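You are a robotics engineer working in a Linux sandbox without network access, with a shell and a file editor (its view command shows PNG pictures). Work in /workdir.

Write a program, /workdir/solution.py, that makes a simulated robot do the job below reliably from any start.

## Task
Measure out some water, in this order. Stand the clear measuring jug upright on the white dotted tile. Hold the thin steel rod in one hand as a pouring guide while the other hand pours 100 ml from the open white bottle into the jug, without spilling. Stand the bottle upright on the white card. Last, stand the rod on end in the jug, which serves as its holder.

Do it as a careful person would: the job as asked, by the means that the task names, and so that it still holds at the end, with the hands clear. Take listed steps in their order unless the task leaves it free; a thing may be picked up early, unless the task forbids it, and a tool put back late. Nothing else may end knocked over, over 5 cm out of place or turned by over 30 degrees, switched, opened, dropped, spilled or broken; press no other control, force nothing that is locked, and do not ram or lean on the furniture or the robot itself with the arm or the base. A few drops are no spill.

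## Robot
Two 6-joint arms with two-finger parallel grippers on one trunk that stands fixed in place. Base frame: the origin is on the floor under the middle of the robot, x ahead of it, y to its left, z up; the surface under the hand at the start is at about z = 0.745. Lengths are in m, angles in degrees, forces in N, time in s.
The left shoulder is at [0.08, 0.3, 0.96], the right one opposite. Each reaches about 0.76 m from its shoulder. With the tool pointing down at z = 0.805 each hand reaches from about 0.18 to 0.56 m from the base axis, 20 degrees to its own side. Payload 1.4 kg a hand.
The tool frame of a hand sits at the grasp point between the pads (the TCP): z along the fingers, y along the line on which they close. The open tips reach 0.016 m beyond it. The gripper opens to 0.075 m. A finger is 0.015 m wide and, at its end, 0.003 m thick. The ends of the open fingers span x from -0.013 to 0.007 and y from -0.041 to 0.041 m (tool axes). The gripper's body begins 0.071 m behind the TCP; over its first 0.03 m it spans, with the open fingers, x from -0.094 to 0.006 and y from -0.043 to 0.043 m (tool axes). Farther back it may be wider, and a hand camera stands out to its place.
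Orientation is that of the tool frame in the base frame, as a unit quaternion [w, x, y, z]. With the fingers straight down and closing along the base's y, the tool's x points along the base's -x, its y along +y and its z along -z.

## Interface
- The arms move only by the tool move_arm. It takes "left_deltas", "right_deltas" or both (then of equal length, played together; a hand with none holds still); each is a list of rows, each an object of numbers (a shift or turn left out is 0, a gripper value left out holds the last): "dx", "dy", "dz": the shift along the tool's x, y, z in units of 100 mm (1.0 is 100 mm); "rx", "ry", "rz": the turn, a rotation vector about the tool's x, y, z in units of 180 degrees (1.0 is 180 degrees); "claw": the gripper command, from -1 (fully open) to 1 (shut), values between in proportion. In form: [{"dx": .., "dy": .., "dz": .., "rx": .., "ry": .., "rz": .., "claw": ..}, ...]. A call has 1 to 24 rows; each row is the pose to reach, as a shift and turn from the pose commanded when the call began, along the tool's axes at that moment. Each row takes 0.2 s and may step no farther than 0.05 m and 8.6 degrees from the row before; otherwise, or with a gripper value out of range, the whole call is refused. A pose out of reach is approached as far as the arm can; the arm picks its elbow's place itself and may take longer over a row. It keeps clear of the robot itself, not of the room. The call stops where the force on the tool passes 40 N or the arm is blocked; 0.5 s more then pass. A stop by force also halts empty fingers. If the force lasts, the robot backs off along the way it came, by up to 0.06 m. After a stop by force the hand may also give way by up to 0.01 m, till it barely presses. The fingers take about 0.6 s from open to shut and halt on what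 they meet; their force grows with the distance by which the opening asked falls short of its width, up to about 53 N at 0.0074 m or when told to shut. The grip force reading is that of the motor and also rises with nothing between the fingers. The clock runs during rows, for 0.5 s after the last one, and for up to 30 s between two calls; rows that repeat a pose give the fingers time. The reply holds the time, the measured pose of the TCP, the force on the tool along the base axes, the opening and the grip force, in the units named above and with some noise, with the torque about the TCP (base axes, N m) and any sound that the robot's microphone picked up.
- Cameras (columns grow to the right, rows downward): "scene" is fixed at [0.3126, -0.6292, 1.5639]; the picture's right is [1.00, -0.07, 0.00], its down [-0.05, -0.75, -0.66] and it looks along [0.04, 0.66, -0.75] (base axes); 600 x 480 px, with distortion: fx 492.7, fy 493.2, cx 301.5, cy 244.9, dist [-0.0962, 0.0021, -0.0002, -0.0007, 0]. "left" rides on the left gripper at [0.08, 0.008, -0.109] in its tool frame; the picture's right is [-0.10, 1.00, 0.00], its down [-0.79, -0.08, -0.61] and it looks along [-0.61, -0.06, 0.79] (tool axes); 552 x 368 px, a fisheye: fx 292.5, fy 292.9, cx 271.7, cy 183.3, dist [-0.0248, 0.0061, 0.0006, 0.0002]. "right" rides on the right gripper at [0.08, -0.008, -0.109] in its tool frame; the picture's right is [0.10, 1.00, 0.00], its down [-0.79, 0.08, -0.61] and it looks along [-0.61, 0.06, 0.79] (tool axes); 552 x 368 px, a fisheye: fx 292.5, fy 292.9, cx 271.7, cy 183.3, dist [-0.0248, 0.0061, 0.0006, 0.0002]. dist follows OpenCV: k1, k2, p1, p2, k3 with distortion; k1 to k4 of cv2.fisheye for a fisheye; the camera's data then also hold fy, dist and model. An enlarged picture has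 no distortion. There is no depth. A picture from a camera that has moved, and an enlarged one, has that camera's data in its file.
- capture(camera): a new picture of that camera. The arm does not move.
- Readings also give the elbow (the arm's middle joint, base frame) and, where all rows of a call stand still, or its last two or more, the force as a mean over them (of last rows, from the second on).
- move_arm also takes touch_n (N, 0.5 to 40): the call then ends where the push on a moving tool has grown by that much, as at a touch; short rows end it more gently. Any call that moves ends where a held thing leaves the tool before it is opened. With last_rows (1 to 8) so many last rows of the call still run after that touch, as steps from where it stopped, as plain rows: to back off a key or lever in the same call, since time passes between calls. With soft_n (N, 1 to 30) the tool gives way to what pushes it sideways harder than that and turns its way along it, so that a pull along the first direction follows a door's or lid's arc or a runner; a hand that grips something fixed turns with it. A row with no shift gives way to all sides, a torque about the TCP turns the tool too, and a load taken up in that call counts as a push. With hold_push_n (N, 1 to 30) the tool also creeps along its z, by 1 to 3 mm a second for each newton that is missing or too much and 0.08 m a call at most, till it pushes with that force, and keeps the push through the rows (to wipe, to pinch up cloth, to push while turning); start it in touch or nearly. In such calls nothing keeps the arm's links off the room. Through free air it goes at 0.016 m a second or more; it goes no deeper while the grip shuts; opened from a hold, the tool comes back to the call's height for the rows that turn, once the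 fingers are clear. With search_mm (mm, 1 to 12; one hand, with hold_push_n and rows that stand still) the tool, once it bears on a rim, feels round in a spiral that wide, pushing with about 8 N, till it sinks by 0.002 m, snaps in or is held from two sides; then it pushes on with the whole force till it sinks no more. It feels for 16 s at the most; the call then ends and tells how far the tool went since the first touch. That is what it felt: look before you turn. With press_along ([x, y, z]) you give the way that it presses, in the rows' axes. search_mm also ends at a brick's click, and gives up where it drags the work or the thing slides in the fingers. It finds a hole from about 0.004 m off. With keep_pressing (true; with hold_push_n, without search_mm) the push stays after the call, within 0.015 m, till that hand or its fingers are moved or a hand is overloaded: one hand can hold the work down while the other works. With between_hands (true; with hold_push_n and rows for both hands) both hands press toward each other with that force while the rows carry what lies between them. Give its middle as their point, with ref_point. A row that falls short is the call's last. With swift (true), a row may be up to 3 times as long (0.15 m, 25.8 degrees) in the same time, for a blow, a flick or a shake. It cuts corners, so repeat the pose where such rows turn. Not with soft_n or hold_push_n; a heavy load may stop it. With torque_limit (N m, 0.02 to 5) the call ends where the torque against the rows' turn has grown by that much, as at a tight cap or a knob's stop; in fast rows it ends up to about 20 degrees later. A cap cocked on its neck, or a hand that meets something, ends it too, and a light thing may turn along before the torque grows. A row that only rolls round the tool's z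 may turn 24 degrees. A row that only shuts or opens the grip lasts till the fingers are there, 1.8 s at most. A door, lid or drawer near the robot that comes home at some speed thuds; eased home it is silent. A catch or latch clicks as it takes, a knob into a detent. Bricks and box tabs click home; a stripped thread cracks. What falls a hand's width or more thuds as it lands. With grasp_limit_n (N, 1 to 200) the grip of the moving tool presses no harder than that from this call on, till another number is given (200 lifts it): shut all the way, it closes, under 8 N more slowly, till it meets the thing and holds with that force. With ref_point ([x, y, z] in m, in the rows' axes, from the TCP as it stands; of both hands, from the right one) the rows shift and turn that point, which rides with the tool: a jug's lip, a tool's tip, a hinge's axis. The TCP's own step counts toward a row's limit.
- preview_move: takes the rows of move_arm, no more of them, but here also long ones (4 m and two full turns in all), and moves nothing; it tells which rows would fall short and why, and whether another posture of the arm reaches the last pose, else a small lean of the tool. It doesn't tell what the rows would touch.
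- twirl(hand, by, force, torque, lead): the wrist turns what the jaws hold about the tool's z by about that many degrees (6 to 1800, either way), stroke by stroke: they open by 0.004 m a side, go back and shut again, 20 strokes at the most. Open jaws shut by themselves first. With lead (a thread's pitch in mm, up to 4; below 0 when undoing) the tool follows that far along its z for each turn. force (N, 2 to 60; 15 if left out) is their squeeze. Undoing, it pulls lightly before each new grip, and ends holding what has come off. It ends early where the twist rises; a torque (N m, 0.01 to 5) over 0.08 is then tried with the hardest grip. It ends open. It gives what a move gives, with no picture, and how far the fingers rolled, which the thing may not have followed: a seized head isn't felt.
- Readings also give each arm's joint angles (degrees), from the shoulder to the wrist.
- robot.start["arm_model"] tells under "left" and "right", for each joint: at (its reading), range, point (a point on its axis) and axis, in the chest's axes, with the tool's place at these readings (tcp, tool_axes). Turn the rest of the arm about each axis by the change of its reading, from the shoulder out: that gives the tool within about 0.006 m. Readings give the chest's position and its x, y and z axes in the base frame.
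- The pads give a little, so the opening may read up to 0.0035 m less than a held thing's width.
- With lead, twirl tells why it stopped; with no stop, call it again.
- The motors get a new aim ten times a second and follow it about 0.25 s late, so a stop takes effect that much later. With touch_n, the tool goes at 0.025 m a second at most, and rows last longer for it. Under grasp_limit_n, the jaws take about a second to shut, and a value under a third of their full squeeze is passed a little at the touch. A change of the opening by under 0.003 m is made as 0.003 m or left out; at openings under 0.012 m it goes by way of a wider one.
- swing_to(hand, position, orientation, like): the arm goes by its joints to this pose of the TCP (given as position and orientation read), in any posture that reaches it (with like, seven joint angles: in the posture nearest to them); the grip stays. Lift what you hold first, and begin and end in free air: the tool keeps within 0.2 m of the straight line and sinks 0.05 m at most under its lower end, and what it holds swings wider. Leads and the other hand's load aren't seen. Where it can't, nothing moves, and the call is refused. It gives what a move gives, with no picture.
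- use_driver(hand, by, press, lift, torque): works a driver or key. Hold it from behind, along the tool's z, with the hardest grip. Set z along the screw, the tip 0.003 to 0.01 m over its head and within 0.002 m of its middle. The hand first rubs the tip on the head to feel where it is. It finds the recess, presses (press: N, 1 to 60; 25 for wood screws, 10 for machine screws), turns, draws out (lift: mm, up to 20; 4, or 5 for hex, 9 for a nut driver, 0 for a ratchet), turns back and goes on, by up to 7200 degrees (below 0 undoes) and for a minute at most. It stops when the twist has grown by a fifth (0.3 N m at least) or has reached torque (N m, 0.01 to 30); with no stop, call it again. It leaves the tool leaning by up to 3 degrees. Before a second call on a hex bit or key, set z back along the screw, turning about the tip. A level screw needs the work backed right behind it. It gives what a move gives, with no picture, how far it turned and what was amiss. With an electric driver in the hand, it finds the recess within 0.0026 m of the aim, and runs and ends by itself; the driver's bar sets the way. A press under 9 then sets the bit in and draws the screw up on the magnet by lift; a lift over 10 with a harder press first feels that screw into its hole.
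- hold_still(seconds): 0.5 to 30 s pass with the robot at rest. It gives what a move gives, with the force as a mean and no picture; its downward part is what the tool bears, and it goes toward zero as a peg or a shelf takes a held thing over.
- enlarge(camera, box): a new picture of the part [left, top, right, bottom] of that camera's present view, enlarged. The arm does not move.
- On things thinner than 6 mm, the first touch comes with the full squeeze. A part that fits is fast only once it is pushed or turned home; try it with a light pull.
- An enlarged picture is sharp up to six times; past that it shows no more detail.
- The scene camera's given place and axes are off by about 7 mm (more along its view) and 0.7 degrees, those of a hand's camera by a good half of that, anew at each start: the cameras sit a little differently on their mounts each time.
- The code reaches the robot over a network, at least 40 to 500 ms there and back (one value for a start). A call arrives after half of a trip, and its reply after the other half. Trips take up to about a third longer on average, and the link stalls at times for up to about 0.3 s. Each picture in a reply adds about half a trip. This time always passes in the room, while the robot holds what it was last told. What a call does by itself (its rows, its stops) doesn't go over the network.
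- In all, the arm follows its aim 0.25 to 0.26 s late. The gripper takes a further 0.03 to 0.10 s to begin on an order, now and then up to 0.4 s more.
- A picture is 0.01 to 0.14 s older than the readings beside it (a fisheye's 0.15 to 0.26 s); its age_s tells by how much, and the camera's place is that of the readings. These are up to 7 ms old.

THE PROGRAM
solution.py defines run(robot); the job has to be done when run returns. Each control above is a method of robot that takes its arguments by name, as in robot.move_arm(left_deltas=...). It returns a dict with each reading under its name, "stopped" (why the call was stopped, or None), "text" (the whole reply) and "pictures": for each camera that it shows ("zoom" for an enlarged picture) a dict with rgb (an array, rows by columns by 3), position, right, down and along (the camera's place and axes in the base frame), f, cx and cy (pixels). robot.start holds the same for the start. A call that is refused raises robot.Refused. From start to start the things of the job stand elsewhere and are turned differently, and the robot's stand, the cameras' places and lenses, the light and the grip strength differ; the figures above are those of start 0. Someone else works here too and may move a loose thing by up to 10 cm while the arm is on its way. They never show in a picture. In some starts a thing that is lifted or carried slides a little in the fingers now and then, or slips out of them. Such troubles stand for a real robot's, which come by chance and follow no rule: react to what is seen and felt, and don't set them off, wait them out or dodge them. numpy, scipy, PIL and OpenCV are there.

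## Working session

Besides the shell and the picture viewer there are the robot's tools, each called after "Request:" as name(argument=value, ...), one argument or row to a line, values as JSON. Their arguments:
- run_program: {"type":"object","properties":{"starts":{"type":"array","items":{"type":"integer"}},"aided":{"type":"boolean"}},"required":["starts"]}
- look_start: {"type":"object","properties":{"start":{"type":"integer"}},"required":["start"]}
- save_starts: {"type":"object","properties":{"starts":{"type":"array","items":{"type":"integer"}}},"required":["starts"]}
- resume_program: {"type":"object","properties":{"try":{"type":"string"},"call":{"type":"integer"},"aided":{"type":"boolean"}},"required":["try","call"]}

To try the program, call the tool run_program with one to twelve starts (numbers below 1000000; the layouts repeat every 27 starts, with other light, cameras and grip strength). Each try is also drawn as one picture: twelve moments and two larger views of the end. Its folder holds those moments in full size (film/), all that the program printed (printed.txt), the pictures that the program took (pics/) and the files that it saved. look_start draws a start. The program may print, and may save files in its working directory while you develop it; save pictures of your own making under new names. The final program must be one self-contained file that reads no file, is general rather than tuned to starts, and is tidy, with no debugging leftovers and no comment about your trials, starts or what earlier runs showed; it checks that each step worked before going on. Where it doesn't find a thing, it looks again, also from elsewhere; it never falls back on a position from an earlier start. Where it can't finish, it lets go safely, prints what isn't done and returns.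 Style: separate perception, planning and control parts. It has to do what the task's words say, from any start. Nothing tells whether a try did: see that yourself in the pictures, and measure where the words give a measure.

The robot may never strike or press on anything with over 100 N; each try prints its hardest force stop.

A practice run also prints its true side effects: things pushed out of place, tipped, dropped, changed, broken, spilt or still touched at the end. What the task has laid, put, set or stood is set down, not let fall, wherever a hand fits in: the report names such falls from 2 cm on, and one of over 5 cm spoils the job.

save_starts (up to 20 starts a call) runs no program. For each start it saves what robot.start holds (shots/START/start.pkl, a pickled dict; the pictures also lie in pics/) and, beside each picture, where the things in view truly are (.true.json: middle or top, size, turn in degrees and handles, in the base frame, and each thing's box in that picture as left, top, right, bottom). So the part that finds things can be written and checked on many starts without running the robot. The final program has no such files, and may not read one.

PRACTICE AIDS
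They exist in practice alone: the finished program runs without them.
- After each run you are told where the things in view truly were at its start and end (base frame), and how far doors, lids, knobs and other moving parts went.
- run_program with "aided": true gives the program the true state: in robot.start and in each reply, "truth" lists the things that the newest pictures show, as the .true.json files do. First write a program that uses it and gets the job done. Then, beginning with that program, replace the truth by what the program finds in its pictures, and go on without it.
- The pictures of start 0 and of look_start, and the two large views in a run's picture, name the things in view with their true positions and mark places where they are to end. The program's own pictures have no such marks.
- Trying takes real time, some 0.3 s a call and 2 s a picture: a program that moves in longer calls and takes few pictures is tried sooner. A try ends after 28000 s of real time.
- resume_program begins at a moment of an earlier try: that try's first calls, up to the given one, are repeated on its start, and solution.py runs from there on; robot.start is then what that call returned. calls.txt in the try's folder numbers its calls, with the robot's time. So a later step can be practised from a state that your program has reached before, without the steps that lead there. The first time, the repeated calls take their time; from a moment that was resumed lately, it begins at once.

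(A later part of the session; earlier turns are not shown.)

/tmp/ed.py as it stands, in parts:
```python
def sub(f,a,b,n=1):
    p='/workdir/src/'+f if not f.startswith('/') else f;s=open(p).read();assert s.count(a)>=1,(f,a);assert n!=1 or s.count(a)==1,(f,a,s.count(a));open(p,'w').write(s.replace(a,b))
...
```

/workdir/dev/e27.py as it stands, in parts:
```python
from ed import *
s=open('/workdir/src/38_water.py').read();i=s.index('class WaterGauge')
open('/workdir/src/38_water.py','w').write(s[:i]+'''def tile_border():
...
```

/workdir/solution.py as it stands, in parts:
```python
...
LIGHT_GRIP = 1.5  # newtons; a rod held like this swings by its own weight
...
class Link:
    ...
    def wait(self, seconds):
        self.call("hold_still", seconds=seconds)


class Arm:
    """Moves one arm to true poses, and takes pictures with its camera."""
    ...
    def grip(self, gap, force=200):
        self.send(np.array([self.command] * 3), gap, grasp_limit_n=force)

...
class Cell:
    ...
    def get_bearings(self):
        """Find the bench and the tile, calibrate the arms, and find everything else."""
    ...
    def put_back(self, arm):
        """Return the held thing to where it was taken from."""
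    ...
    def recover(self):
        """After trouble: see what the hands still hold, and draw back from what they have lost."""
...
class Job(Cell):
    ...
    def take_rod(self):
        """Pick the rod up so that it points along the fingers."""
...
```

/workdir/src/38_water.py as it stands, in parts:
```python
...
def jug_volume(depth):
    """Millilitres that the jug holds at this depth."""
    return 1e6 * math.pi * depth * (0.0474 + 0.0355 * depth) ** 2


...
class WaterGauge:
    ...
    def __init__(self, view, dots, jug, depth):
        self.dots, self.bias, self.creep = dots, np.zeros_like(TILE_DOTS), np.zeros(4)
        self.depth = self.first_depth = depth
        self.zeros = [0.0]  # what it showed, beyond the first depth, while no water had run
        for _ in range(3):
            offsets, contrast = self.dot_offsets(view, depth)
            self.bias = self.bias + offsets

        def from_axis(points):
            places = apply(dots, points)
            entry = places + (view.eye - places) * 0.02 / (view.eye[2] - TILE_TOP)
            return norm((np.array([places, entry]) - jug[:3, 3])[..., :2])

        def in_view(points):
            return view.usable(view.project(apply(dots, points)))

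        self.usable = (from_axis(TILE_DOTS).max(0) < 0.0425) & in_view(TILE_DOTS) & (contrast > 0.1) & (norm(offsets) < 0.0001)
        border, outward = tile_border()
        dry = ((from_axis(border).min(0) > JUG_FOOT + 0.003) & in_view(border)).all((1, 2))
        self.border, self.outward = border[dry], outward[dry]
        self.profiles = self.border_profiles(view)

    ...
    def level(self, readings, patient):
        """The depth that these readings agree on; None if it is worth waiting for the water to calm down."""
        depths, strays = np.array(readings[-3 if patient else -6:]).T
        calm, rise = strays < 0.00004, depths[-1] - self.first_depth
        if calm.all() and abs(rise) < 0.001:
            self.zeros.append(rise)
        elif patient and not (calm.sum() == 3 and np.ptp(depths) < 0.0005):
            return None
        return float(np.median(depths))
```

```bash
cd /workdir && cat src/44_moves.py
```

```text
# ======================================================================================
# Planning: the moves of the job
# ======================================================================================

CARRY = 0.028  # things are carried this far above what they stand on
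LIFT = {"jug": CARRY + TILE_TOP - BENCH, "bottle": CARRY, "rod": CARRY}
OPENING = {"jug": 0.042, "bottle": FULL_GAP, "rod": 0.03}
WIDTH = {"jug": 0.008, "bottle": 2 * BOTTLE_RADIUS, "rod": 2 * ROD_RADIUS}
# The open hand comes from, and goes back to, so far behind and above its grasp.
APPROACH = {"jug": (0.03, 0.04), "bottle": (0.06, 0), "rod": (0.06, 0)}
# The hand that guides has the rod nearly in line with its fingers; the bend lets it reach farther with the rod upright.
ROD_BEND = rad(15)
ROD_IN_LINE = shift(PAD_DEPTH * UP) @ turn(Y, math.pi + ROD_BEND) @ shift(-ROD_PINCH * UP)
ROD_ENTRY = 0.05  # the rod goes this far along its axis to come to the bottle's lip
ROD_RELEASE = 0.022  # the opening that lets go of it inside the jug
# Grasps of the bottle, the handiest first: pitch, height, roll.
BOTTLE_GRASPS = ((25, 0.08, 0), (20, 0.085, 0), (15, 0.09, 0), (30, 0.08, 0), (25, 0.085, 180), (35, 0.08, 180), (38, 0.072, 0))
POUR_TILTS = rad([0, 25, 45, 68, 83, 98])


def best_first(scores, count):
    """Indices of the best scores, as far as they are positive."""
    order = np.argsort(-scores.ravel())[:count]
    return [np.unravel_index(k, scores.shape) for k in order if scores.flat[k] > 0]


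def liking(room, wish, ample=0.025):
    """Score that is positive where there is any room, and weighs more room against other wishes."""
    return np.where(room > 0.002, 1 + np.minimum(room, ample) / ample + 0.1 * wish, 0)


def loaded(space, name, in_hand):
    return space.with_hand(WIDTH[name], placed(in_hand, BALLS[name]))


def plan_jug_grasp(space, jug, target):
    """Score and pose (in the jug's frame) of the best pinch on the rim that can take the jug to the target."""
    angle, side, pitch = grid(rad(np.r_[-150:-44:15, 45:151:15]), (-1, 1), rad([22, 30, 45, 60, 75, 90]))
    # Fingers that come in flat overlap the curved wall mostly behind the TCP.
    ahead, height = np.interp(pitch, rad([22, 30, 45]), [0.012, 0.007, 0]), JUG_HEIGHT - 0.015
    grasps = (turn(Z, angle) @ shift([jug_radius(height), 0, height]) @ turn(Y, JUG_TAPER)
              @ tool_pose(np.outer(side * ahead, [0, 1, 0]), side * math.pi / 2, pitch))
    opened, lifted = space.with_hand(OPENING["jug"]), raised(jug, LIFT["jug"]) @ grasps
    room = np.minimum(opened.room_to_approach(jug @ grasps, *APPROACH["jug"]), opened.room(lifted))
    scores = liking(room, pitch - np.abs(np.cos(angle))) * np.where((pitch < rad(25)) | (np.abs(angle) > rad(140)), 0.1, 1)
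    found = []
    for detours, count in ((False, len(scores)), (True, 20)):
        for index in best_first(scores, count):
            plan = plan_set_down(space, "jug", inverse(grasps[index]), lifted[index], target, detours)
            if plan:
                found.append((plan[0] + scores[index], grasps[index]))
                if detours or len(found) == 30:
                    break
        if any(score > 2.7 for score, _ in found):
            break
    return max(found, key=lambda entry: entry[0], default=None)


def resting_poses(space, name, in_hand, start, target):
    """Scores and poses of the tool, best first, for standing a held thing on the target."""
    yaws = rad(np.arange(-180, 180, 7.5))
    tools = shift(target) @ turn(Z, yaws) @ inverse(in_hand)
    room = np.minimum(space.with_hand(OPENING[name]).room_to_approach(tools, *APPROACH[name]),
                      loaded(space, name, in_hand).room(raised(tools, CARRY)))
    # The jug's handle is to point away from where the bottle will pour.
    wish = np.minimum(3 * np.cos(yaws - rad(90)), 0.5) if name == "jug" else 0
    scores = liking(room, wish - norm(difference(tools, start)[0]), 0.02)
    return [(scores[index], tools[index]) for index in best_first(scores, 10)[::2]]


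def plan_set_down(space, name, in_hand, start, target, detours=True):
    """Score, final pose of the tool and the way to above it, for standing a held thing on the target; or None."""
    carrying, choices = loaded(space, name, in_hand), resting_poses(space, name, in_hand, start, target)
    for roundabout in sorted({False, detours}):
        for score, tool in choices:
            way = carrying.level_way(start, raised(tool, CARRY), roundabout)
            if way:
                return score - 0.4 * roundabout, tool, way
    return None


def rod_pinch(rods, pitch, roll, along=ROD_PINCH):
    """Tool that pinches the rod, pitched towards its foot, with the fingers closing level."""
    azimuth = np.arctan2(-rods[..., 1, 2], -rods[..., 0, 2])
    return backed(tool_pose(rods[..., :3, 3] + along * rods[..., :3, 2], azimuth, pitch, roll), PAD_DEPTH)


def rod_raising(rods, pitch, roll, count):
    """Poses of the tool that swing a loosely pinched rod into line with the fingers.

    The rod's foot stays on the bench while its other end is lifted and the hand then tips over.
    """
    rise, slope = rad(42) + ROD_BEND * np.array([roll == 0, roll != 0])
    stage = np.linspace(0, 2, count)
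    rises, pitches = np.interp(stage, [0, 1, 2], [0, rad(42), rise]), np.interp(stage, [0, 1, 2], [pitch, math.pi / 2, slope])
    lifted = rods[..., None, :, :] @ shift([ROD_FOOT, 0, 0]) @ turn(Y, -rises) @ shift([-ROD_FOOT, 0, 0])
    return rod_pinch(lifted, pitches, roll)


def room_to_pinch(space, tools):
    """The room for pinching the lying rod, for which the fingertips go down to the bench."""
    above = space.with_hand(OPENING["rod"]).room_to_approach(raised(tools, 0.014), *APPROACH["rod"])
    return np.minimum(above, 0.2 * space.model.slack(space.model.solve(tools)))


def room_to_raise(space, rods, pitch, roll):
    tools = rod_raising(rods, pitch, roll, 7)
    after = np.concatenate([tools[..., 1:, :, :], raised(tools[..., -1:, :, :], CARRY)], -3)
    return np.minimum(room_to_pinch(space, tools[..., 0, :, :]), space.with_hand(WIDTH["rod"]).room(after).min(-1))


ROD_GRASPS = list(zip(*grid(rad([90, 78, 102]), (0, math.pi))))


def plan_rod_raising(space, rod):
    """Poses of the tool from the pinch to the raised rod, or None if there is no room for that where it lies."""
    scores = np.array([liking(room_to_raise(space, rod, pitch, roll) - 0.003, -8 * abs(pitch - math.pi / 2), 0.008)
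                       for pitch, roll in ROD_GRASPS])
    return rod_raising(rod, *ROD_GRASPS[scores.argmax()], 25) if scores.max() > 0 else None


def plan_rod_shift(space, scene):
    """Pinch on the rod, and the way to a place on the bench where there is room to raise it; or None."""
    rod = scene["rod"]
    x, y, yaw = grid(scene.bench_edge + np.arange(0.08, 0.32, 0.04), np.arange(0.05, 0.42, 0.04), rad(np.arange(0, 360, 20)))
    places = lying_rod(np.c_[x, y], yaw)
    room = np.maximum(*(room_to_raise(space, places, math.pi / 2, roll) for roll in (0, math.pi)))
    ends = places[:, None] @ np.array([(0, 0, 0, 1), (0, 0, ROD_LENGTH, 1)])[:, :, None]
    room = np.where(ends[:, :, 0, 0].min(1) > scene.bench_edge + 0.05, room, 0)
    grasps = list(zip(*grid(rad([90, 78, 102, 66, 114]), (0, math.pi), (0.07, 0.04, 0.1, ROD_PINCH))))
    rooms = np.array([room_to_pinch(space, rod_pinch(rod, *grasp)) for grasp in grasps])
    for (choice,) in best_first(liking(rooms, -np.arange(len(grasps)) / 10, 0.012), 10):
        pinch, tools = rod_pinch(rod, *grasps[choice]), rod_pinch(places, *grasps[choice])
        carrying = loaded(space, "rod", inverse(pinch) @ rod)
        spin, way = difference(tools, pinch)
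        fits = np.min([room, room_to_pinch(space, tools), carrying.room(raised(tools, 0.012))], 0)
        for index in best_first(liking(fits - 0.006, -norm(spin) - 8 * norm(way), 0.004), 10):
            way = carrying.level_way(raised(pinch, CARRY), raised(tools[index], CARRY))
            if way:
                return pinch, tools[index], way
    return None


def plan_rod_rest(space, jug, in_hand):
    """Poses of the tool with the rod over the jug's mouth, and standing inside it, about to lean on the wall; or None."""
    carrying, opened = loaded(space, "rod", in_hand), space.with_hand(ROD_RELEASE)
    bearing, gap, spin = grid(rad(np.arange(0, 360, 10)), (0.01, 0.014, 0.02), rad(np.arange(0, 360, 15)))
    for margin, lean in zip(*grid((0.006, 0.003), rad([11, 15, 19, 23, 26, 29]))):
        out = JUG_RIM - ROD_RADIUS - gap - (JUG_HEIGHT - JUG_FLOOR) * np.tan(lean)
        tools = leaning_rod(jug[:3, 3] + out[:, None] * heading(bearing), bearing, lean) @ turn(Z, spin) @ inverse(in_hand)
        room = np.minimum(opened.room_to_approach(tools, *APPROACH["rod"]), carrying.room(raised(tools, CARRY)))
        for (index,) in best_first((room >= margin) * (1 + room - 2 * gap), 30):
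            for more, inward in zip(*grid(rad([0, 10, 20, 30]), (0.08, 0.04, 0))):
                mouth = jug[:3, 3] + (JUG_HEIGHT + 0.012) * UP + (out[index] - inward * more) * heading(bearing[index])
                entry = leaning_rod(mouth, bearing[index], lean + more) @ turn(Z, spin[index]) @ inverse(in_hand)
                if carrying.room(entry) > 2 * margin and carrying.room(line(entry, raised(tools[index], CARRY))).min() > margin - 0.001:
                    return entry, tools[index]
    return None


@dataclass
class Pour:
    """How the bottle is tipped over the jug."""
    mouth: np.ndarray  # the middle of the jug's mouth
    bearing: float  # the way in which the bottle points
    back: float  # how far its lip stays short of the middle

    def bottle(self, tilt):
        """The bottle's pose at this tilt; upright, it stands off beside the jug."""
        rise = np.interp(tilt, rad([0, 40, 68]), [0.01, 0.025, 0])
        clear = (self.height + rise) * np.sin(tilt) - (BOTTLE_RADIUS - BOTTLE_LIP + 0.012)
        back = np.maximum(JUG_RIM - clear / np.maximum(np.cos(tilt), 1e-3), self.back)
        return (shift(self.mouth) @ turn(Z, self.bearing) @ shift(np.stack([-back, 0 * back, self.height + rise], -1))
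                @ turn(Y, tilt) @ shift([-BOTTLE_LIP, 0, -BOTTLE_HEIGHT]))

    @property
    def height(self):
        return (BOTTLE_RADIUS - BOTTLE_LIP + 0.012 + (JUG_RIM - self.back) * math.cos(rad(68))) / math.sin(rad(68))

    @property
    def lip(self):
        return self.mouth + self.height * UP - self.back * heading(self.bearing)


def pours(space, jug, in_hand):
    """Ways of pouring, best first: score, the pour, and the bottle's pose in the hand turned about its axis to suit."""
    carrying, found = loaded(space, "bottle", in_hand), []
    across = math.atan2(*inverse(in_hand)[1::-1, 2])
    spins = rad(np.arange(-90, 91, 7.5))
    turned = in_hand @ turn(Z, across - spins + math.pi / 2)
    for bearing, back in zip(*grid(rad(np.arange(40, 171, 10)), (-0.012, 0.003, 0.018))):
        pour = Pour(jug[:3, 3] + JUG_HEIGHT * UP, bearing, back)
        room = carrying.room(pour.bottle(POUR_TILTS)[:, None] @ inverse(turned))
        scores = liking(room.min(0), -np.abs(spins - rad(20)), 0.012)
        found += [(scores[index], pour, turned[index]) for index in best_first(scores, 2)]
    return sorted(found, key=lambda entry: -entry[0])


def dots_in_sight(model, tools, dots, blockers):
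    """How many of the tile's dots the hand's camera sees from these poses of the tool."""
    cameras = tools @ model.mount
    local = (dots - cameras[:, None, :3, 3]) @ cameras[:, :3, :3]
    in_picture = (np.abs(np.arctan2(local[..., :2], local[..., 2:])) < rad([46, 32])).all(-1)
    return (in_picture & in_sight(cameras[:, :3, 3], dots, blockers)).sum(-1)


def guide_pose(pour, slant, veer, spin, below):
    """The rod just before the lip, with so much of it below, slanting so that the water falls onto it."""
    frame = shift(pour.lip + (ROD_RADIUS + 0.003) / np.cos(slant)[..., None] * heading(pour.bearing))
    return frame @ turn(Z, pour.bearing + veer) @ turn(Y, slant) @ turn(Z, spin) @ shift(np.outer(-below, UP))


def plan_guide(space, pouring, pour, bottle_in_hand, rod_in_hand, dots):
    """Score and pose of the hand that holds the rod to the bottle's lip and sees the dots under the jug."""
    slant, veer, spin, below = grid(rad([18, 26, 34, 42]), rad([-36, -18, 0, 18, 36]), rad(np.arange(0, 360, 15)), (0.084, 0.096))
    rods = guide_pose(pour, slant, veer, spin, below)
    tools = rods @ inverse(rod_in_hand)
    bottles = pour.bottle(POUR_TILTS)
    others = [pouring.as_obstacle(joints) for joints in pouring.model.solve(bottles @ inverse(bottle_in_hand))]
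    room = loaded(space, "rod", rod_in_hand).room_to_approach(tools, ROD_ENTRY)
    good = np.flatnonzero(room > 0.002)
    if len(good):
        room[good] = np.minimum(room[good], space.with_hand(WIDTH["rod"]).with_obstacles(*others).room(tools[good]))
    found = []
    for index in best_first(liking(room, -8 * slant - np.abs(veer), 0.007), 40):
        blockers = [others[3], others[-1], cluster(placed(rods[index], ROD_BALLS)),
                    cluster(placed(tools[index], hand_balls(WIDTH["rod"])[len(PALM_BALLS):]))]
        seen = dots_in_sight(space.model, tools[index][None], dots, blockers)[0]
        if seen >= 14:
            found.append((liking(room[index], seen / 5 - 8 * slant[index] - abs(veer[index]), 0.007), tools[index]))
    return max(found, key=lambda entry: entry[0], default=None)


def guided_pours(guiding, pouring, jug, bottle_in_hand, rod_in_hand, dots):
    """Plans, best first: the pour, the bottle's pose in the hand turned to suit it, and the pose of the hand with the rod."""
    plans = []
    for score, pour, turned in pours(pouring, jug, bottle_in_hand)[:40]:
        guide = plan_guide(guiding, loaded(pouring, "bottle", turned), pour, turned, rod_in_hand, dots)
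        if guide:
            plans.append((score + guide[0], pour, turned, guide[1]))
        if len(plans) >= 8:
            break
    return [plan[1:] for plan in sorted(plans, key=lambda plan: -plan[0])]


def bottle_grasps(space, bottle, card):
    """Poses of the tool that grip the bottle, first those that are best for standing it on the card."""
    yaws, plans = rad(np.arange(-180, 180, 5)), []
    for rank, (pitch, height, roll) in enumerate(BOTTLE_GRASPS):
        grasp = tool_pose(height * UP, 0, rad(pitch), rad(roll))
        tools = shift(bottle[:3, 3]) @ turn(Z, yaws) @ grasp
        room = space.with_hand(FULL_GAP).room_to_approach(tools, *APPROACH["bottle"])
        joints = np.nan_to_num(space.model.solve(tools))
        scores = liking(room, -np.abs(joints[:, 4]) - 0.7 * rank, 0.015)
        if scores.max() > 0:
            tool = tools[scores.argmax()]
            rests = resting_poses(space, "bottle", inverse(grasp), tool, card)
            plans.append((scores.max() + (rests[0][0] if rests else -1), tool))
    return [tool for _, tool in sorted(plans, key=lambda plan: -plan[0])]


def bottle_holds(tilts):
    """Millilitres that the bottle can hold at these tilts."""
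    heights = np.arange(0.003, BOTTLE_HEIGHT, 0.002)
    radii = np.interp(heights, [0.126, 0.163], [BOTTLE_RADIUS - 0.001, BOTTLE_LIP - 0.001])
    level = ((BOTTLE_HEIGHT - heights) / np.tan(np.asarray(tilts))[..., None] - BOTTLE_LIP + 0.001) / radii
    level = np.clip(level, -1, 1)
    return 1e6 * 0.002 * (radii ** 2 * (np.arccos(-level) + level * np.sqrt(1 - level ** 2))).sum(-1)


def tilt_to_pour(tilt, millilitres):
    """The tilt at which a bottle that is brim-full at this tilt has lost so much."""
    tilts = np.linspace(rad(30), POUR_TILTS[-1], 200)
    return float(np.interp(millilitres - bottle_holds(tilt), -bottle_holds(tilts), tilts))
```

```bash
cd /workdir && cat dev/rec.py | head -80; for d in runs/02[0-3]_start*; do echo $d; grep -i -E "pinch|swing" $d/printed.txt | cut -c1-170 | head -14; done
```

```text
# ---- dev recorder
import pickle as _pickle, time as _time, os as _os, traceback as _tb
np.set_printoptions(precision=4,suppress=True,linewidth=170)
_REC={'views':[],'calls':0,'truth':None,'tag':'','t':0,'off':np.zeros(3)}
_N=dict(jug='measuring jug',tile='calibration tile',bottle='water bottle',card='index card',rod='extension bar',cap='bottle cap')
_call=Link.call
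def _rec_call(self,name,**a):
    _REC['calls']+=1
    try: r=_call(self,name,**a)
    except Trouble as e:
        j=_REC.get('job');_p('  [stop]',e,j and [(np.degrees(a.joints).round().tolist(),a.held) for a in j.arms],j and Space(j.left.model,j.left.balls(),[j.body(j.right)]).clearance(j.left.joints).round(3));raise
    _REC['t']=r.get('time',_REC.get('t'))
    if r.get('truth'):
        _REC['truth']={**(_REC['truth'] or {}),**{t['name']:dict(t,call=_REC['calls']) for t in r['truth']}}
    if 'sound' in r['text'] or 'hear' in r['text']: print('  [sound]',_REC['calls'],[l for l in r['text'].split('\n') if 'sound' in l or 'hear' in l])
    return r
Link.call=_rec_call
_vinit=View.__init__
def _rec_view(self,picture,model,gap):
    _vinit(self,picture,model,gap)
    p={k:v for k,v in picture.items() if k!='rgb'};p['png']=cv2.imencode('.png',picture['rgb'])[1];j=_REC.get('job')
    self.index=len(_REC['views'])
    _REC['views'].append(dict(picture=p,hand=model.name,gap=gap,errors=model.errors.copy(),mount=model.read_mount,truth=_REC['truth'],call=_REC['calls'],tag=_REC['tag'],t=_REC.get('t'),
        scene=j and dict(j.scene.poses),edge=j and j.scene.bench_edge,held=j and {a.name:(a.held,a.in_hand,a.pose) for a in j.arms}))
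View.__init__=_rec_view
def _vs(name,pose):
    "believed middle minus truth (mm), after the gauge offset"
    t=(_REC['truth'] or {}).get(_N[name])
    if not t: return ''
    m=middle_of(name,pose)+(pose[:3,0]*.0143 if name=='jug' else 0)
    yaw=np.degrees(math.atan2(pose[1,2],pose[0,2]) if name=='rod' else yaw_of(pose))
    return f"err {((m-_REC['off']-t['centre'])*1e3).round(0)} yaw {yaw:.0f}/{t['yaw']:.0f} tilt {np.degrees(tilt_of(pose)):.1f}/{t['tilt']}"+('' if t.get('call')==_REC['calls'] else ' (old)')
def _wrap(owner,n,after=None):
    f=getattr(owner,n) if not isinstance(owner,dict) else owner[n]
    def g(*a,**k):
        r=f(*a,**k);after(r,*a);return r
    setattr(owner,n,g) if not isinstance(owner,dict) else owner.__setitem__(n,g)
def _p(*a): print(f"[{_REC['calls']} t{_REC['t']:.0f} v{len(_REC['views'])-1}]",*a)
_G=globals()
_wrap(_G,'find',lambda r,n,v,s:_p('find',n,len(v),f'{r[1]:.2f}',_vs(n,r[0])))
_wrap(_G,'jug_turn',lambda r,*a:_p('  turn',_vs('jug',r)))
_wrap(_G,'find_in_hand',lambda r,n,v,tool,g:_p('in hand',n,f'{r[1]:.2f}','change',(difference(r[0],g)[1]*1e3).round(1),np.degrees(difference(r[0],g)[0]).round(1),_vs(n,tool@r[0])))
_wrap(_G,'calibrate',lambda r,m,s:_p('calibrate',len(s),r[1].max().round(1),np.median(r[1]).round(1)))
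def _tile(r,*a):
    if _REC['truth'] and not _REC['off'].any(): _REC['off']=np.r_[r[:2,3]-_REC['truth'][_N['tile']]['centre'][:2],0]
    _p('tile',_REC['off'].round(4),_vs('tile',r))
_wrap(_G,'tile_from_dots',_tile)
_wrap(Arm,'grip',lambda r,a,*k:_p('grip',a.name,k,a.gap,a.reading('grip_force'),a.reading('wrist_force')))
_wrap(WaterGauge,'__init__',lambda r,g,*a:_p('gauge usable',g.usable.sum()))
_wrap(WaterGauge,'level',lambda r,g,rd,pat:r is not None and _p('level',f"tilt {np.degrees(tilt_of(_REC['job'].right.aim@_REC['job'].right.in_hand)):.1f}",f'{jug_volume(r):.1f} ml',[f'{jug_volume(d):.1f}/{s*1e3:.3f}' for d,s in rd]))
_wrap(_G,'find_rod_in_jug',lambda r,v,j,g:_p('rod in jug',f'{r[1]:.2f}',_vs('rod',r[0])))
_wrap(_G,'still_there',lambda r,n,v,s:_p('still there',n,r))
_wrap(_G,'plan_rod_shift',lambda r,*a:_p('rod shift',r is not None))
_wrap(_G,'plan_rod_rest',lambda r,s,j,ih:_p('rod rest',r and np.degrees(tilt_of(np.array(r)@ih)).round()))
_wrap(Job,'choose_pour',lambda r,j:_p('pour',f'bearing {np.degrees(r[0].bearing):.0f} back {r[0].back} slant {np.degrees(tilt_of(r[1]@j.left.in_hand)):.0f}','bottle',np.degrees(tilt_of(j.right.in_hand)).round(),j.right.pose[2,0].round(1)))
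for _n in ('get_bearings','stand_jug','take_rod','take_bottle','line_up','dose','stand_bottle','stand_rod'): _wrap(Job,_n,lambda r,j,*a,n=_n:_p('== done',n))
_settle=Arm.settle
def _rsettle(self,*a):
    w=self.aim;e=lambda:(difference(self.pose,w)[1]*1e3).round().astype(int).tolist();b=e();_settle(self,*a)
    if self.held and max(map(abs,b))>5: _p('  settle',self.name,self.held,b,e())
Arm.settle=_rsettle
_ginit=Cell.__init__
def _init(self,robot): _ginit(self,robot);_REC['job']=self
Cell.__init__=_init
_run=run
def run(robot):
    t=_time.time()
    if robot.start.get('truth'): _REC['truth']={x['name']:x for x in robot.start['truth']}
    try: _run(robot)
    except Exception: print(_tb.format_exc())
    finally:
        _pickle.dump(_REC['views'],open('views.pkl','wb'));print('real time',round(_time.time()-t),'cpu',round(_time.process_time()),'calls',_REC['calls'],'pictures',len(_REC['views']),'MB',__import__('resource').getrusage(0).ru_maxrss//1024)
_route=Cell.route
def _rroute(self,arm,posture,high=False):
    space=self.airspace(arm,high)
    for margin in (0.035,0.02,0.008):
        r=space.route(arm.joints,posture,margin)
        if r: break
runs/020_start29
Trouble in pouring the water along the rod: the rod did not swing into line.
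Trouble in pouring the water along the rod: the rod did not swing into line.
runs/020_start34
runs/020_start36
runs/020_start39
runs/020_start41
runs/020_start44
runs/020_start45
runs/020_start48
runs/021_start44
runs/022_start44
runs/023_start44
[202 t342 v90]   pinch 0.011 4.8
runs/023_start59
[227 t468 v92]   pinch 0.0105 20.7
Trouble in pouring the water along the rod: the rod did not swing into line.
[264 t567 v102]   pinch 0.0108 5.1
runs/023_start64
[191 t375 v79]   pinch 0.0109 3.4
runs/023_start67
[183 t350 v79]   pinch 0.0109 2.3
runs/023_start70
[210 t361 v83]   pinch 0.011 2.8
runs/023_start73
[185 t366 v79]   pinch 0.0136 4.3
runs/023_start74
[185 t356 v79]   pinch 0.0109 2.5
runs/023_start76
[221 t400 v90]   pinch 0.0154 2.5
Trouble in pouring the water along the rod: the rod did not swing into line.
[274 t517 v100]   pinch 0.011 2.8
```

```bash
cd /workdir && tail -n +81 dev/rec.py; for s in 59 76 73; do echo == $s; grep -E "grip left|pinch|swing|in hand rod" runs/023_start$s/printed.txt | cut -c1-150 | head -40; done; echo == 29;  grep -E "grip left|pinch|swing|in hand rod" runs/020_start29/printed.txt | cut -c1-150 | head -50
```

```text
    if not r or margin<.02: _p('  route',arm.name,arm.held,margin,bool(r),space.clearance([arm.joints,posture]).round(3))
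    return r
Cell.route=_rroute
_pinch=Arm.pinch
def _rpinch(self,w): _pinch(self,w);_p('  pinch',self.gap,self.reading('grip_force'))
Arm.pinch=_rpinch
_agrip=Arm.grip
def _rgrip(self,*a):
    if a==(0,) and self.held=='rod' and self.gap<.013: _p('  before firm grip',self.gap,self.reading('grip_force'))
    _agrip(self,*a)
Arm.grip=_rgrip
== 59
[160 t326 v73] grip left (0.03,) 0.03 0.0 [3.4, -0.4, -0.7]
[183 t378 v86] grip left (0.03,) 0.03 0.1 [-1.7, -2.5, 1.2]
[189 t392 v87] grip left (0,) 0.0103 56.2 [1.1, 0.5, 2.5]
[200 t412 v87] grip left (0.03,) 0.0302 0.0 [-0.9, -0.5, 1.1]
[208 t428 v91] grip left (0.03,) 0.0302 0.0 [-2.2, 2.0, 0.4]
[213 t439 v92] grip left (0.017,) 0.0173 0.1 [-3.0, 0.0, 2.6]
[214 t441 v92] grip left (0, 1.5) 0.0105 21.3 [0.3, -0.2, 2.3]
[216 t445 v92] grip left (0.017,) 0.0175 0.2 [1.2, 0.2, 1.9]
[217 t447 v92] grip left (0, 1.5) 0.0105 20.0 [0.2, -0.9, 2.3]
[219 t451 v92] grip left (0.017,) 0.0173 0.0 [-0.9, -0.4, 2.4]
[220 t453 v92] grip left (0, 1.5) 0.0105 21.4 [-1.4, -0.5, 2.9]
[222 t457 v92] grip left (0.017,) 0.0173 0.0 [-0.1, -0.7, 1.9]
[223 t459 v92] grip left (0, 1.5) 0.0105 20.8 [0.3, 0.5, 1.7]
[225 t463 v92] grip left (0.017,) 0.0173 0.0 [0.9, -0.1, 1.7]
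[226 t465 v92] grip left (0, 1.5) 0.0105 20.6 [-1.3, 0.0, 2.0]
[227 t468 v92]   pinch 0.0105 20.7
[230 t476 v92] grip left (0,) 0.01 51.3 [-1.8, 0.7, -0.2]
[242 t509 v97] in hand rod 0.19 change [-29.2  -5.   31.8] [  1.5 -13.3  -0.4] err [ 64. -44. -10.] yaw 143/-39 tilt 37.9/87
[245 t522 v97] grip left (0, 1.5) 0.0108 5.0 [-0.7, -0.1, 0.9]
[247 t529 v97] grip left (0.03,) 0.03 0.1 [-0.8, 0.9, 1.1]
Trouble in pouring the water along the rod: the rod did not swing into line.
[257 t551 v101] grip left (0.03,) 0.03 0.1 [0.7, 0.3, 1.6]
[262 t563 v102] grip left (0.017,) 0.017 0.5 [0.6, 0.3, 2.9]
[263 t565 v102] grip left (0, 1.5) 0.0108 5.7 [0.8, -0.4, 3.5]
[264 t567 v102]   pinch 0.0108 5.1
[267 t575 v102] grip left (0,) 0.0105 49.3 [-1.1, 0.7, 0.3]
[278 t601 v107] in hand rod 0.42 change [10.1 -0.5  1.5] [ 0.   5.2 -0. ] err [ 2.  2. -1.] yaw 144/150 tilt 19.0/96
[561 t1203 v195] in hand rod 0.30 change [-3.9  0.4 -3.5] [-0.4 -0.8  0.2] err [-1. -1.  3.] yaw -171/-172 tilt 39.3/93
[574 t1229 v195] grip left (0.022,) 0.0224 0.1 [-1.2, 1.3, 1.8]
[603 t1282 v203] grip left (0.042,) 0.0424 0.0 [2.0, 0.8, 1.4]
[609 t1295 v204] grip left (0,) 0.0051 55.5 [-0.9, 1.9, 1.2]
== 76
[118 t193 v66] grip left (0.042,) 0.042 0.1 [1.3, -1.2, 0.8]
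[124 t205 v67] grip left (0,) 0.0078 52.2 [-1.1, 0.4, 1.2]
[152 t251 v74] grip left (0.042,) 0.0426 0.1 [-0.8, 0.5, 0.4]
[176 t299 v84] grip left (0.03,) 0.0306 0.0 [1.8, 0.5, -0.1]
[182 t312 v85] grip left (0,) 0.0103 51.8 [-1.0, -0.1, 2.2]
[189 t323 v85] grip left (0.03,) 0.0302 0.1 [-0.9, -0.9, 1.1]
[197 t334 v89] grip left (0.03,) 0.0302 0.2 [1.6, -0.8, -1.2]
[207 t354 v90] grip left (0.017,) 0.0179 2.8 [2.5, 0.3, 5.9]
[208 t360 v90] grip left (0, 1.5) 0.0179 1.9 [3.0, 1.1, 6.5]
[210 t363 v90] grip left (0.017,) 0.0177 1.9 [1.8, 1.2, 6.1]
[211 t369 v90] grip left (0, 2.0) 0.0141 2.1 [0.9, 0.7, 5.8]
[213 t372 v90] grip left (0.017,) 0.0169 0.1 [-0.6, -1.7, 5.9]
[214 t379 v90] grip left (0, 2.5) 0.0144 3.0 [0.0, -0.5, 6.7]
[216 t382 v90] grip left (0.017,) 0.0175 0.1 [-0.2, 0.3, 6.3]
[217 t388 v90] grip left (0, 3.0) 0.0148 2.1 [-0.6, -0.3, 6.6]
[219 t392 v90] grip left (0.017,) 0.0179 0.1 [0.6, -0.3, 5.3]
[220 t398 v90] grip left (0, 3.5) 0.0154 2.6 [1.1, -0.3, 5.4]
[221 t400 v90]   pinch 0.0154 2.5
[225 t408 v90] grip left (0,) 0.0101 48.2 [0.7, 0.0, -2.8]
[239 t437 v95] in hand rod 0.16 change [-51.8   0.6   4.9] [ -0.1 -23.2   0. ] err [ 69. -45.   6.] yaw 145/-34 tilt 47.6/50
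[243 t451 v95] grip left (0, 1.5) 0.0108 4.6 [-2.2, -0.9, 0.8]
[245 t456 v95] grip left (0.03,) 0.0298 0.1 [-1.1, -1.6, 2.0]
Trouble in pouring the water along the rod: the rod did not swing into line.
[255 t475 v99] grip left (0.03,) 0.0298 0.0 [-2.6, -0.5, 0.9]
[266 t494 v100] grip left (0.017,) 0.0175 4.0 [1.9, 0.9, 7.3]
[267 t500 v100] grip left (0, 1.5) 0.0173 2.3 [1.3, 0.8, 6.2]
[269 t504 v100] grip left (0.017,) 0.0173 1.8 [2.0, 0.8, 5.7]
[270 t510 v100] grip left (0, 2.0) 0.0169 1.1 [1.6, 1.4, 5.9]
[272 t513 v100] grip left (0.017,) 0.0173 0.0 [3.4, 0.4, 7.5]
[273 t515 v100] grip left (0, 2.5) 0.011 3.3 [1.5, 0.4, 6.4]
[274 t517 v100]   pinch 0.011 2.8
[278 t525 v100] grip left (0,) 0.0104 45.2 [3.2, 1.0, -2.5]
[289 t549 v105] in hand rod 0.46 change [10.3 -0.5  1.4] [-0.1  5.2  0. ] err [ 1. -0.  0.] yaw 144/143 tilt 18.5/109
[557 t1028 v187] in hand rod 0.41 change [-1.2  1.1  0.1] [-0.   0.2  0. ] err [ 1. -1.  2.] yaw 139/137 tilt 9.5/101
[568 t1048 v187] grip left (0.022,) 0.0224 0.1 [-1.6, -0.1, 0.1]
[597 t1093 v195] grip left (0.042,) 0.0424 0.0 [-0.4, 0.9, 0.8]
[607 t1115 v196] grip left (0,) 0.0135 52.3 [1.6, -1.1, -0.5]
== 73
[107 t198 v59] grip left (0.042,) 0.0418 0.1 [3.8, -6.3, -1.0]
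[114 t216 v60] grip left (0,) 0.009 59.6 [-2.2, 1.6, 2.0]
[138 t261 v67] grip left (0.042,) 0.0418 0.0 [-1.4, 0.7, 2.7]
[162 t303 v78] grip left (0.03,) 0.0298 0.0 [-3.2, -0.8, 0.3]
[171 t318 v79] grip left (0.017,) 0.0174 4.7 [-2.2, -1.2, 11.4]
[172 t324 v79] grip left (0, 1.5) 0.0174 4.2 [-0.9, -1.3, 10.7]
[174 t328 v79] grip left (0.017,) 0.0174 3.3 [-1.2, -1.4, 10.2]
[175 t334 v79] grip left (0, 2.0) 0.0174 3.1 [-1.3, -1.6, 9.9]
[177 t338 v79] grip left (0.017,) 0.017 2.1 [-1.9, -2.1, 9.9]
[178 t344 v79] grip left (0, 2.5) 0.017 2.9 [-2.5, -1.5, 9.3]
[180 t348 v79] grip left (0.017,) 0.017 2.5 [-1.6, -1.2, 10.3]
[181 t354 v79] grip left (0, 3.0) 0.017 2.2 [-1.8, -1.5, 10.4]
[183 t358 v79] grip left (0.017,) 0.017 2.3 [-1.8, -0.8, 10.4]
[184 t364 v79] grip left (0, 3.5) 0.0136 3.6 [-1.8, -1.9, 10.1]
[185 t366 v79]   pinch 0.0136 4.3
[189 t376 v79] grip left (0,) 0.0102 60.0 [1.9, 1.1, -1.5]
[200 t399 v84] in hand rod 0.49 change [-12.    0.    8.4] [-0.1 -5.7  0. ] err [-3. -2.  1.] yaw 145/145 tilt 29.5/62
[453 t894 v165] in hand rod 0.39 change [ 1.2  0.3 -1.3] [-0.3  0.1  0. ] err [-2.  1.  2.] yaw 99/96 tilt 10.4/81
[461 t911 v165] grip left (0.022,) 0.022 0.0 [-1.1, 0.9, 3.3]
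[491 t968 v173] grip left (0.042,) 0.0418 0.0 [3.2, 0.5, 1.6]
[497 t979 v174] grip left (0,) 0.004 59.7 [-1.5, 0.7, -0.2]
== 29
[98 t168 v53] grip left (0.042,) 0.0419 0.1 [-2.9, 4.0, 0.8]
[108 t188 v54] grip left (0,) 0.0074 58.9 [-5.2, 1.4, 1.4]
[133 t232 v61] grip left (0.042,) 0.0422 0.1 [-0.3, 1.7, 0.5]
[154 t269 v72] grip left (0.03,) 0.0302 0.0 [-6.5, 1.9, -0.2]
[160 t280 v73] grip left (0.017,) 0.0173 0.0 [-2.7, -0.4, 2.0]
[161 t281 v73] grip left (0, 1.5) 0.0114 1.7 [1.3, -0.5, 2.0]
[165 t290 v73] grip left (0,) 0.0102 53.0 [0.1, -0.2, -2.7]
[175 t310 v78] in hand rod 0.08 change [-10.8  -1.7   1.2] [ 0.5 -5.2 -0.1] err [-14.  10. -81.] yaw 143/146 tilt 29.4/39
[178 t319 v78] grip left (0, 1.5) 0.0109 4.8 [3.2, 0.9, 0.6]
[180 t326 v78] grip left (0.03,) 0.0299 0.0 [-0.8, -1.8, 1.8]
Trouble in pouring the water along the rod: the rod did not swing into line.
[190 t344 v82] grip left (0.03,) 0.0299 0.0 [-3.7, 3.7, 0.4]
[196 t355 v83] grip left (0.017,) 0.017 0.0 [0.5, -0.5, 2.5]
[197 t356 v83] grip left (0, 1.5) 0.011 1.3 [-0.8, -0.8, 2.2]
[201 t366 v83] grip left (0,) 0.0102 53.2 [-0.3, -0.5, -2.9]
[213 t390 v88] in hand rod 0.05 change [-8.8 -3.  -3.3] [ 1.  -4.2 -0.3] err [-17.  11. -76.] yaw 141/146 tilt 28.2/38
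[216 t399 v88] grip left (0, 1.5) 0.0109 4.6 [-4.1, -1.9, 0.1]
[218 t406 v88] grip left (0.03,) 0.0299 0.1 [-0.7, -1.2, 2.2]
Trouble in pouring the water along the rod: the rod did not swing into line.
[228 t423 v92] grip left (0.03,) 0.0299 0.0 [-4.2, 3.4, 1.2]
[234 t434 v93] grip left (0.017,) 0.017 0.6 [-0.3, 0.0, 4.3]
[235 t437 v93] grip left (0, 1.5) 0.0109 5.8 [-0.1, -1.3, 2.4]
[239 t446 v93] grip left (0,) 0.0101 59.4 [-0.1, -1.0, -2.4]
[249 t464 v98] in hand rod 0.45 change [-4.3 -1.5  1.2] [ 0.3 -2.7 -0.1] err [-2.  1.  1.] yaw 144/144 tilt 27.1/64
[473 t841 v189] in hand rod 0.34 change [ 0.7  1.6 -1.8] [-0.6 -0.   0.1] err [-3. -0.  1.] yaw -169/-169 tilt 39.6/52
[486 t864 v189] grip left (0.022,) 0.0221 0.1 [-1.1, 0.9, 2.9]
```

```bash
cd /workdir && ls exp; ls runs/023_start59 | head; sed -n 208,232p runs/023_start59/calls.txt | cut -c1-220; du -sh runs; df -h . | tail -1
```

```text
base.py
coll.py
e1.py
e2.py
e3.py
e4.py
e5.py
e6.py
e7.py
e8.py
lib4.py
tile.py
weigh.py
calls.txt
film
film.png
pics
printed.txt
scene.pkl
solution.py
views.pkl
208 427.6 s move_arm
209 431.7 s move_arm
210 432.2 s capture
211 434.9 s move_arm
212 437.1 s move_arm
213 438.9 s move_arm
214 441.0 s move_arm
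215 443.4 s hold_still
216 445.1 s move_arm
217 447.1 s move_arm
218 449.5 s hold_still
219 451.3 s move_arm
220 453.3 s move_arm
221 455.7 s hold_still
222 457.2 s move_arm
223 459.2 s move_arm
224 461.7 s hold_still
225 463.3 s move_arm
226 465.4 s move_arm
227 467.9 s hold_still
228 472.7 s move_arm
229 474.2 s move_arm
230 475.8 s move_arm
231 477.7 s move_arm
232 479.2 s move_arm
4.8G	runs
/dev/vda        252G  6.3G   75G   8% /
```

```bash
cd /workdir && cp -r src dev/src_023 && cd dev && cat ed.py && python3 - <<'E'
from ed import *
sub('38_water.py','(0.0474 + 0.0355 * depth)','(0.0481 + 0.0355 * depth)')
sub('38_water.py','''        self.zeros = [0.0]  # what it showed, beyond the first depth, while no water had run
''','')
sub('38_water.py','''        calm, rise = strays < 0.00004, depths[-1] - self.first_depth
        if calm.all() and abs(rise) < 0.001:
            self.zeros.append(rise)
        elif patient and not (calm.sum() == 3 and np.ptp(depths) < 0.0005):
            return None
        return float(np.median(depths))''','''        calm = strays < 0.00004
        unchanged = calm.all() and abs(depths[-1] - self.first_depth) < 0.001
        steady = calm.sum() == 3 and np.ptp(depths) < 0.0005
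        return float(np.median(depths)) if unchanged or steady or not patient else None''')
E
cd ..; cat > exp/pinch.py <<'E'

def _pinch2(self, width):
    self.grip(0)
    self.grip(0, LIGHT_GRIP)
    self.link.wait(1)
Arm.pinch=_pinch2
def run(robot):
    job=Job(robot)
    job.get_bearings()
    for k in range(4):
        try:
            job.take_rod()
            print('SWING OK')
            job.put_back(job.left)
        except Trouble as t:
            print('SWING TROUBLE',t); job.recover()
E
./mk.sh exp/pinch.py; cat > /tmp/quiet.py <<'E'
E
grep -n "def run" solution.py
```

```text
def sub(f,a,b,n=1):
    p='/workdir/src/'+f if not f.startswith('/') else f;s=open(p).read();assert s.count(a)>=1,(f,a);assert n!=1 or s.count(a)==1,(f,a,s.count(a));open(p,'w').write(s.replace(a,b))
def between(f,a,b,new):
    p='/workdir/src/'+f if not f.startswith('/') else f;s=open(p).read();i=s.index(a);j=s.index(b,i);open(p,'w').write(s[:i]+new+s[j:])
2365:def run(robot):
2375:def run(robot):
2452:def run(robot):
```

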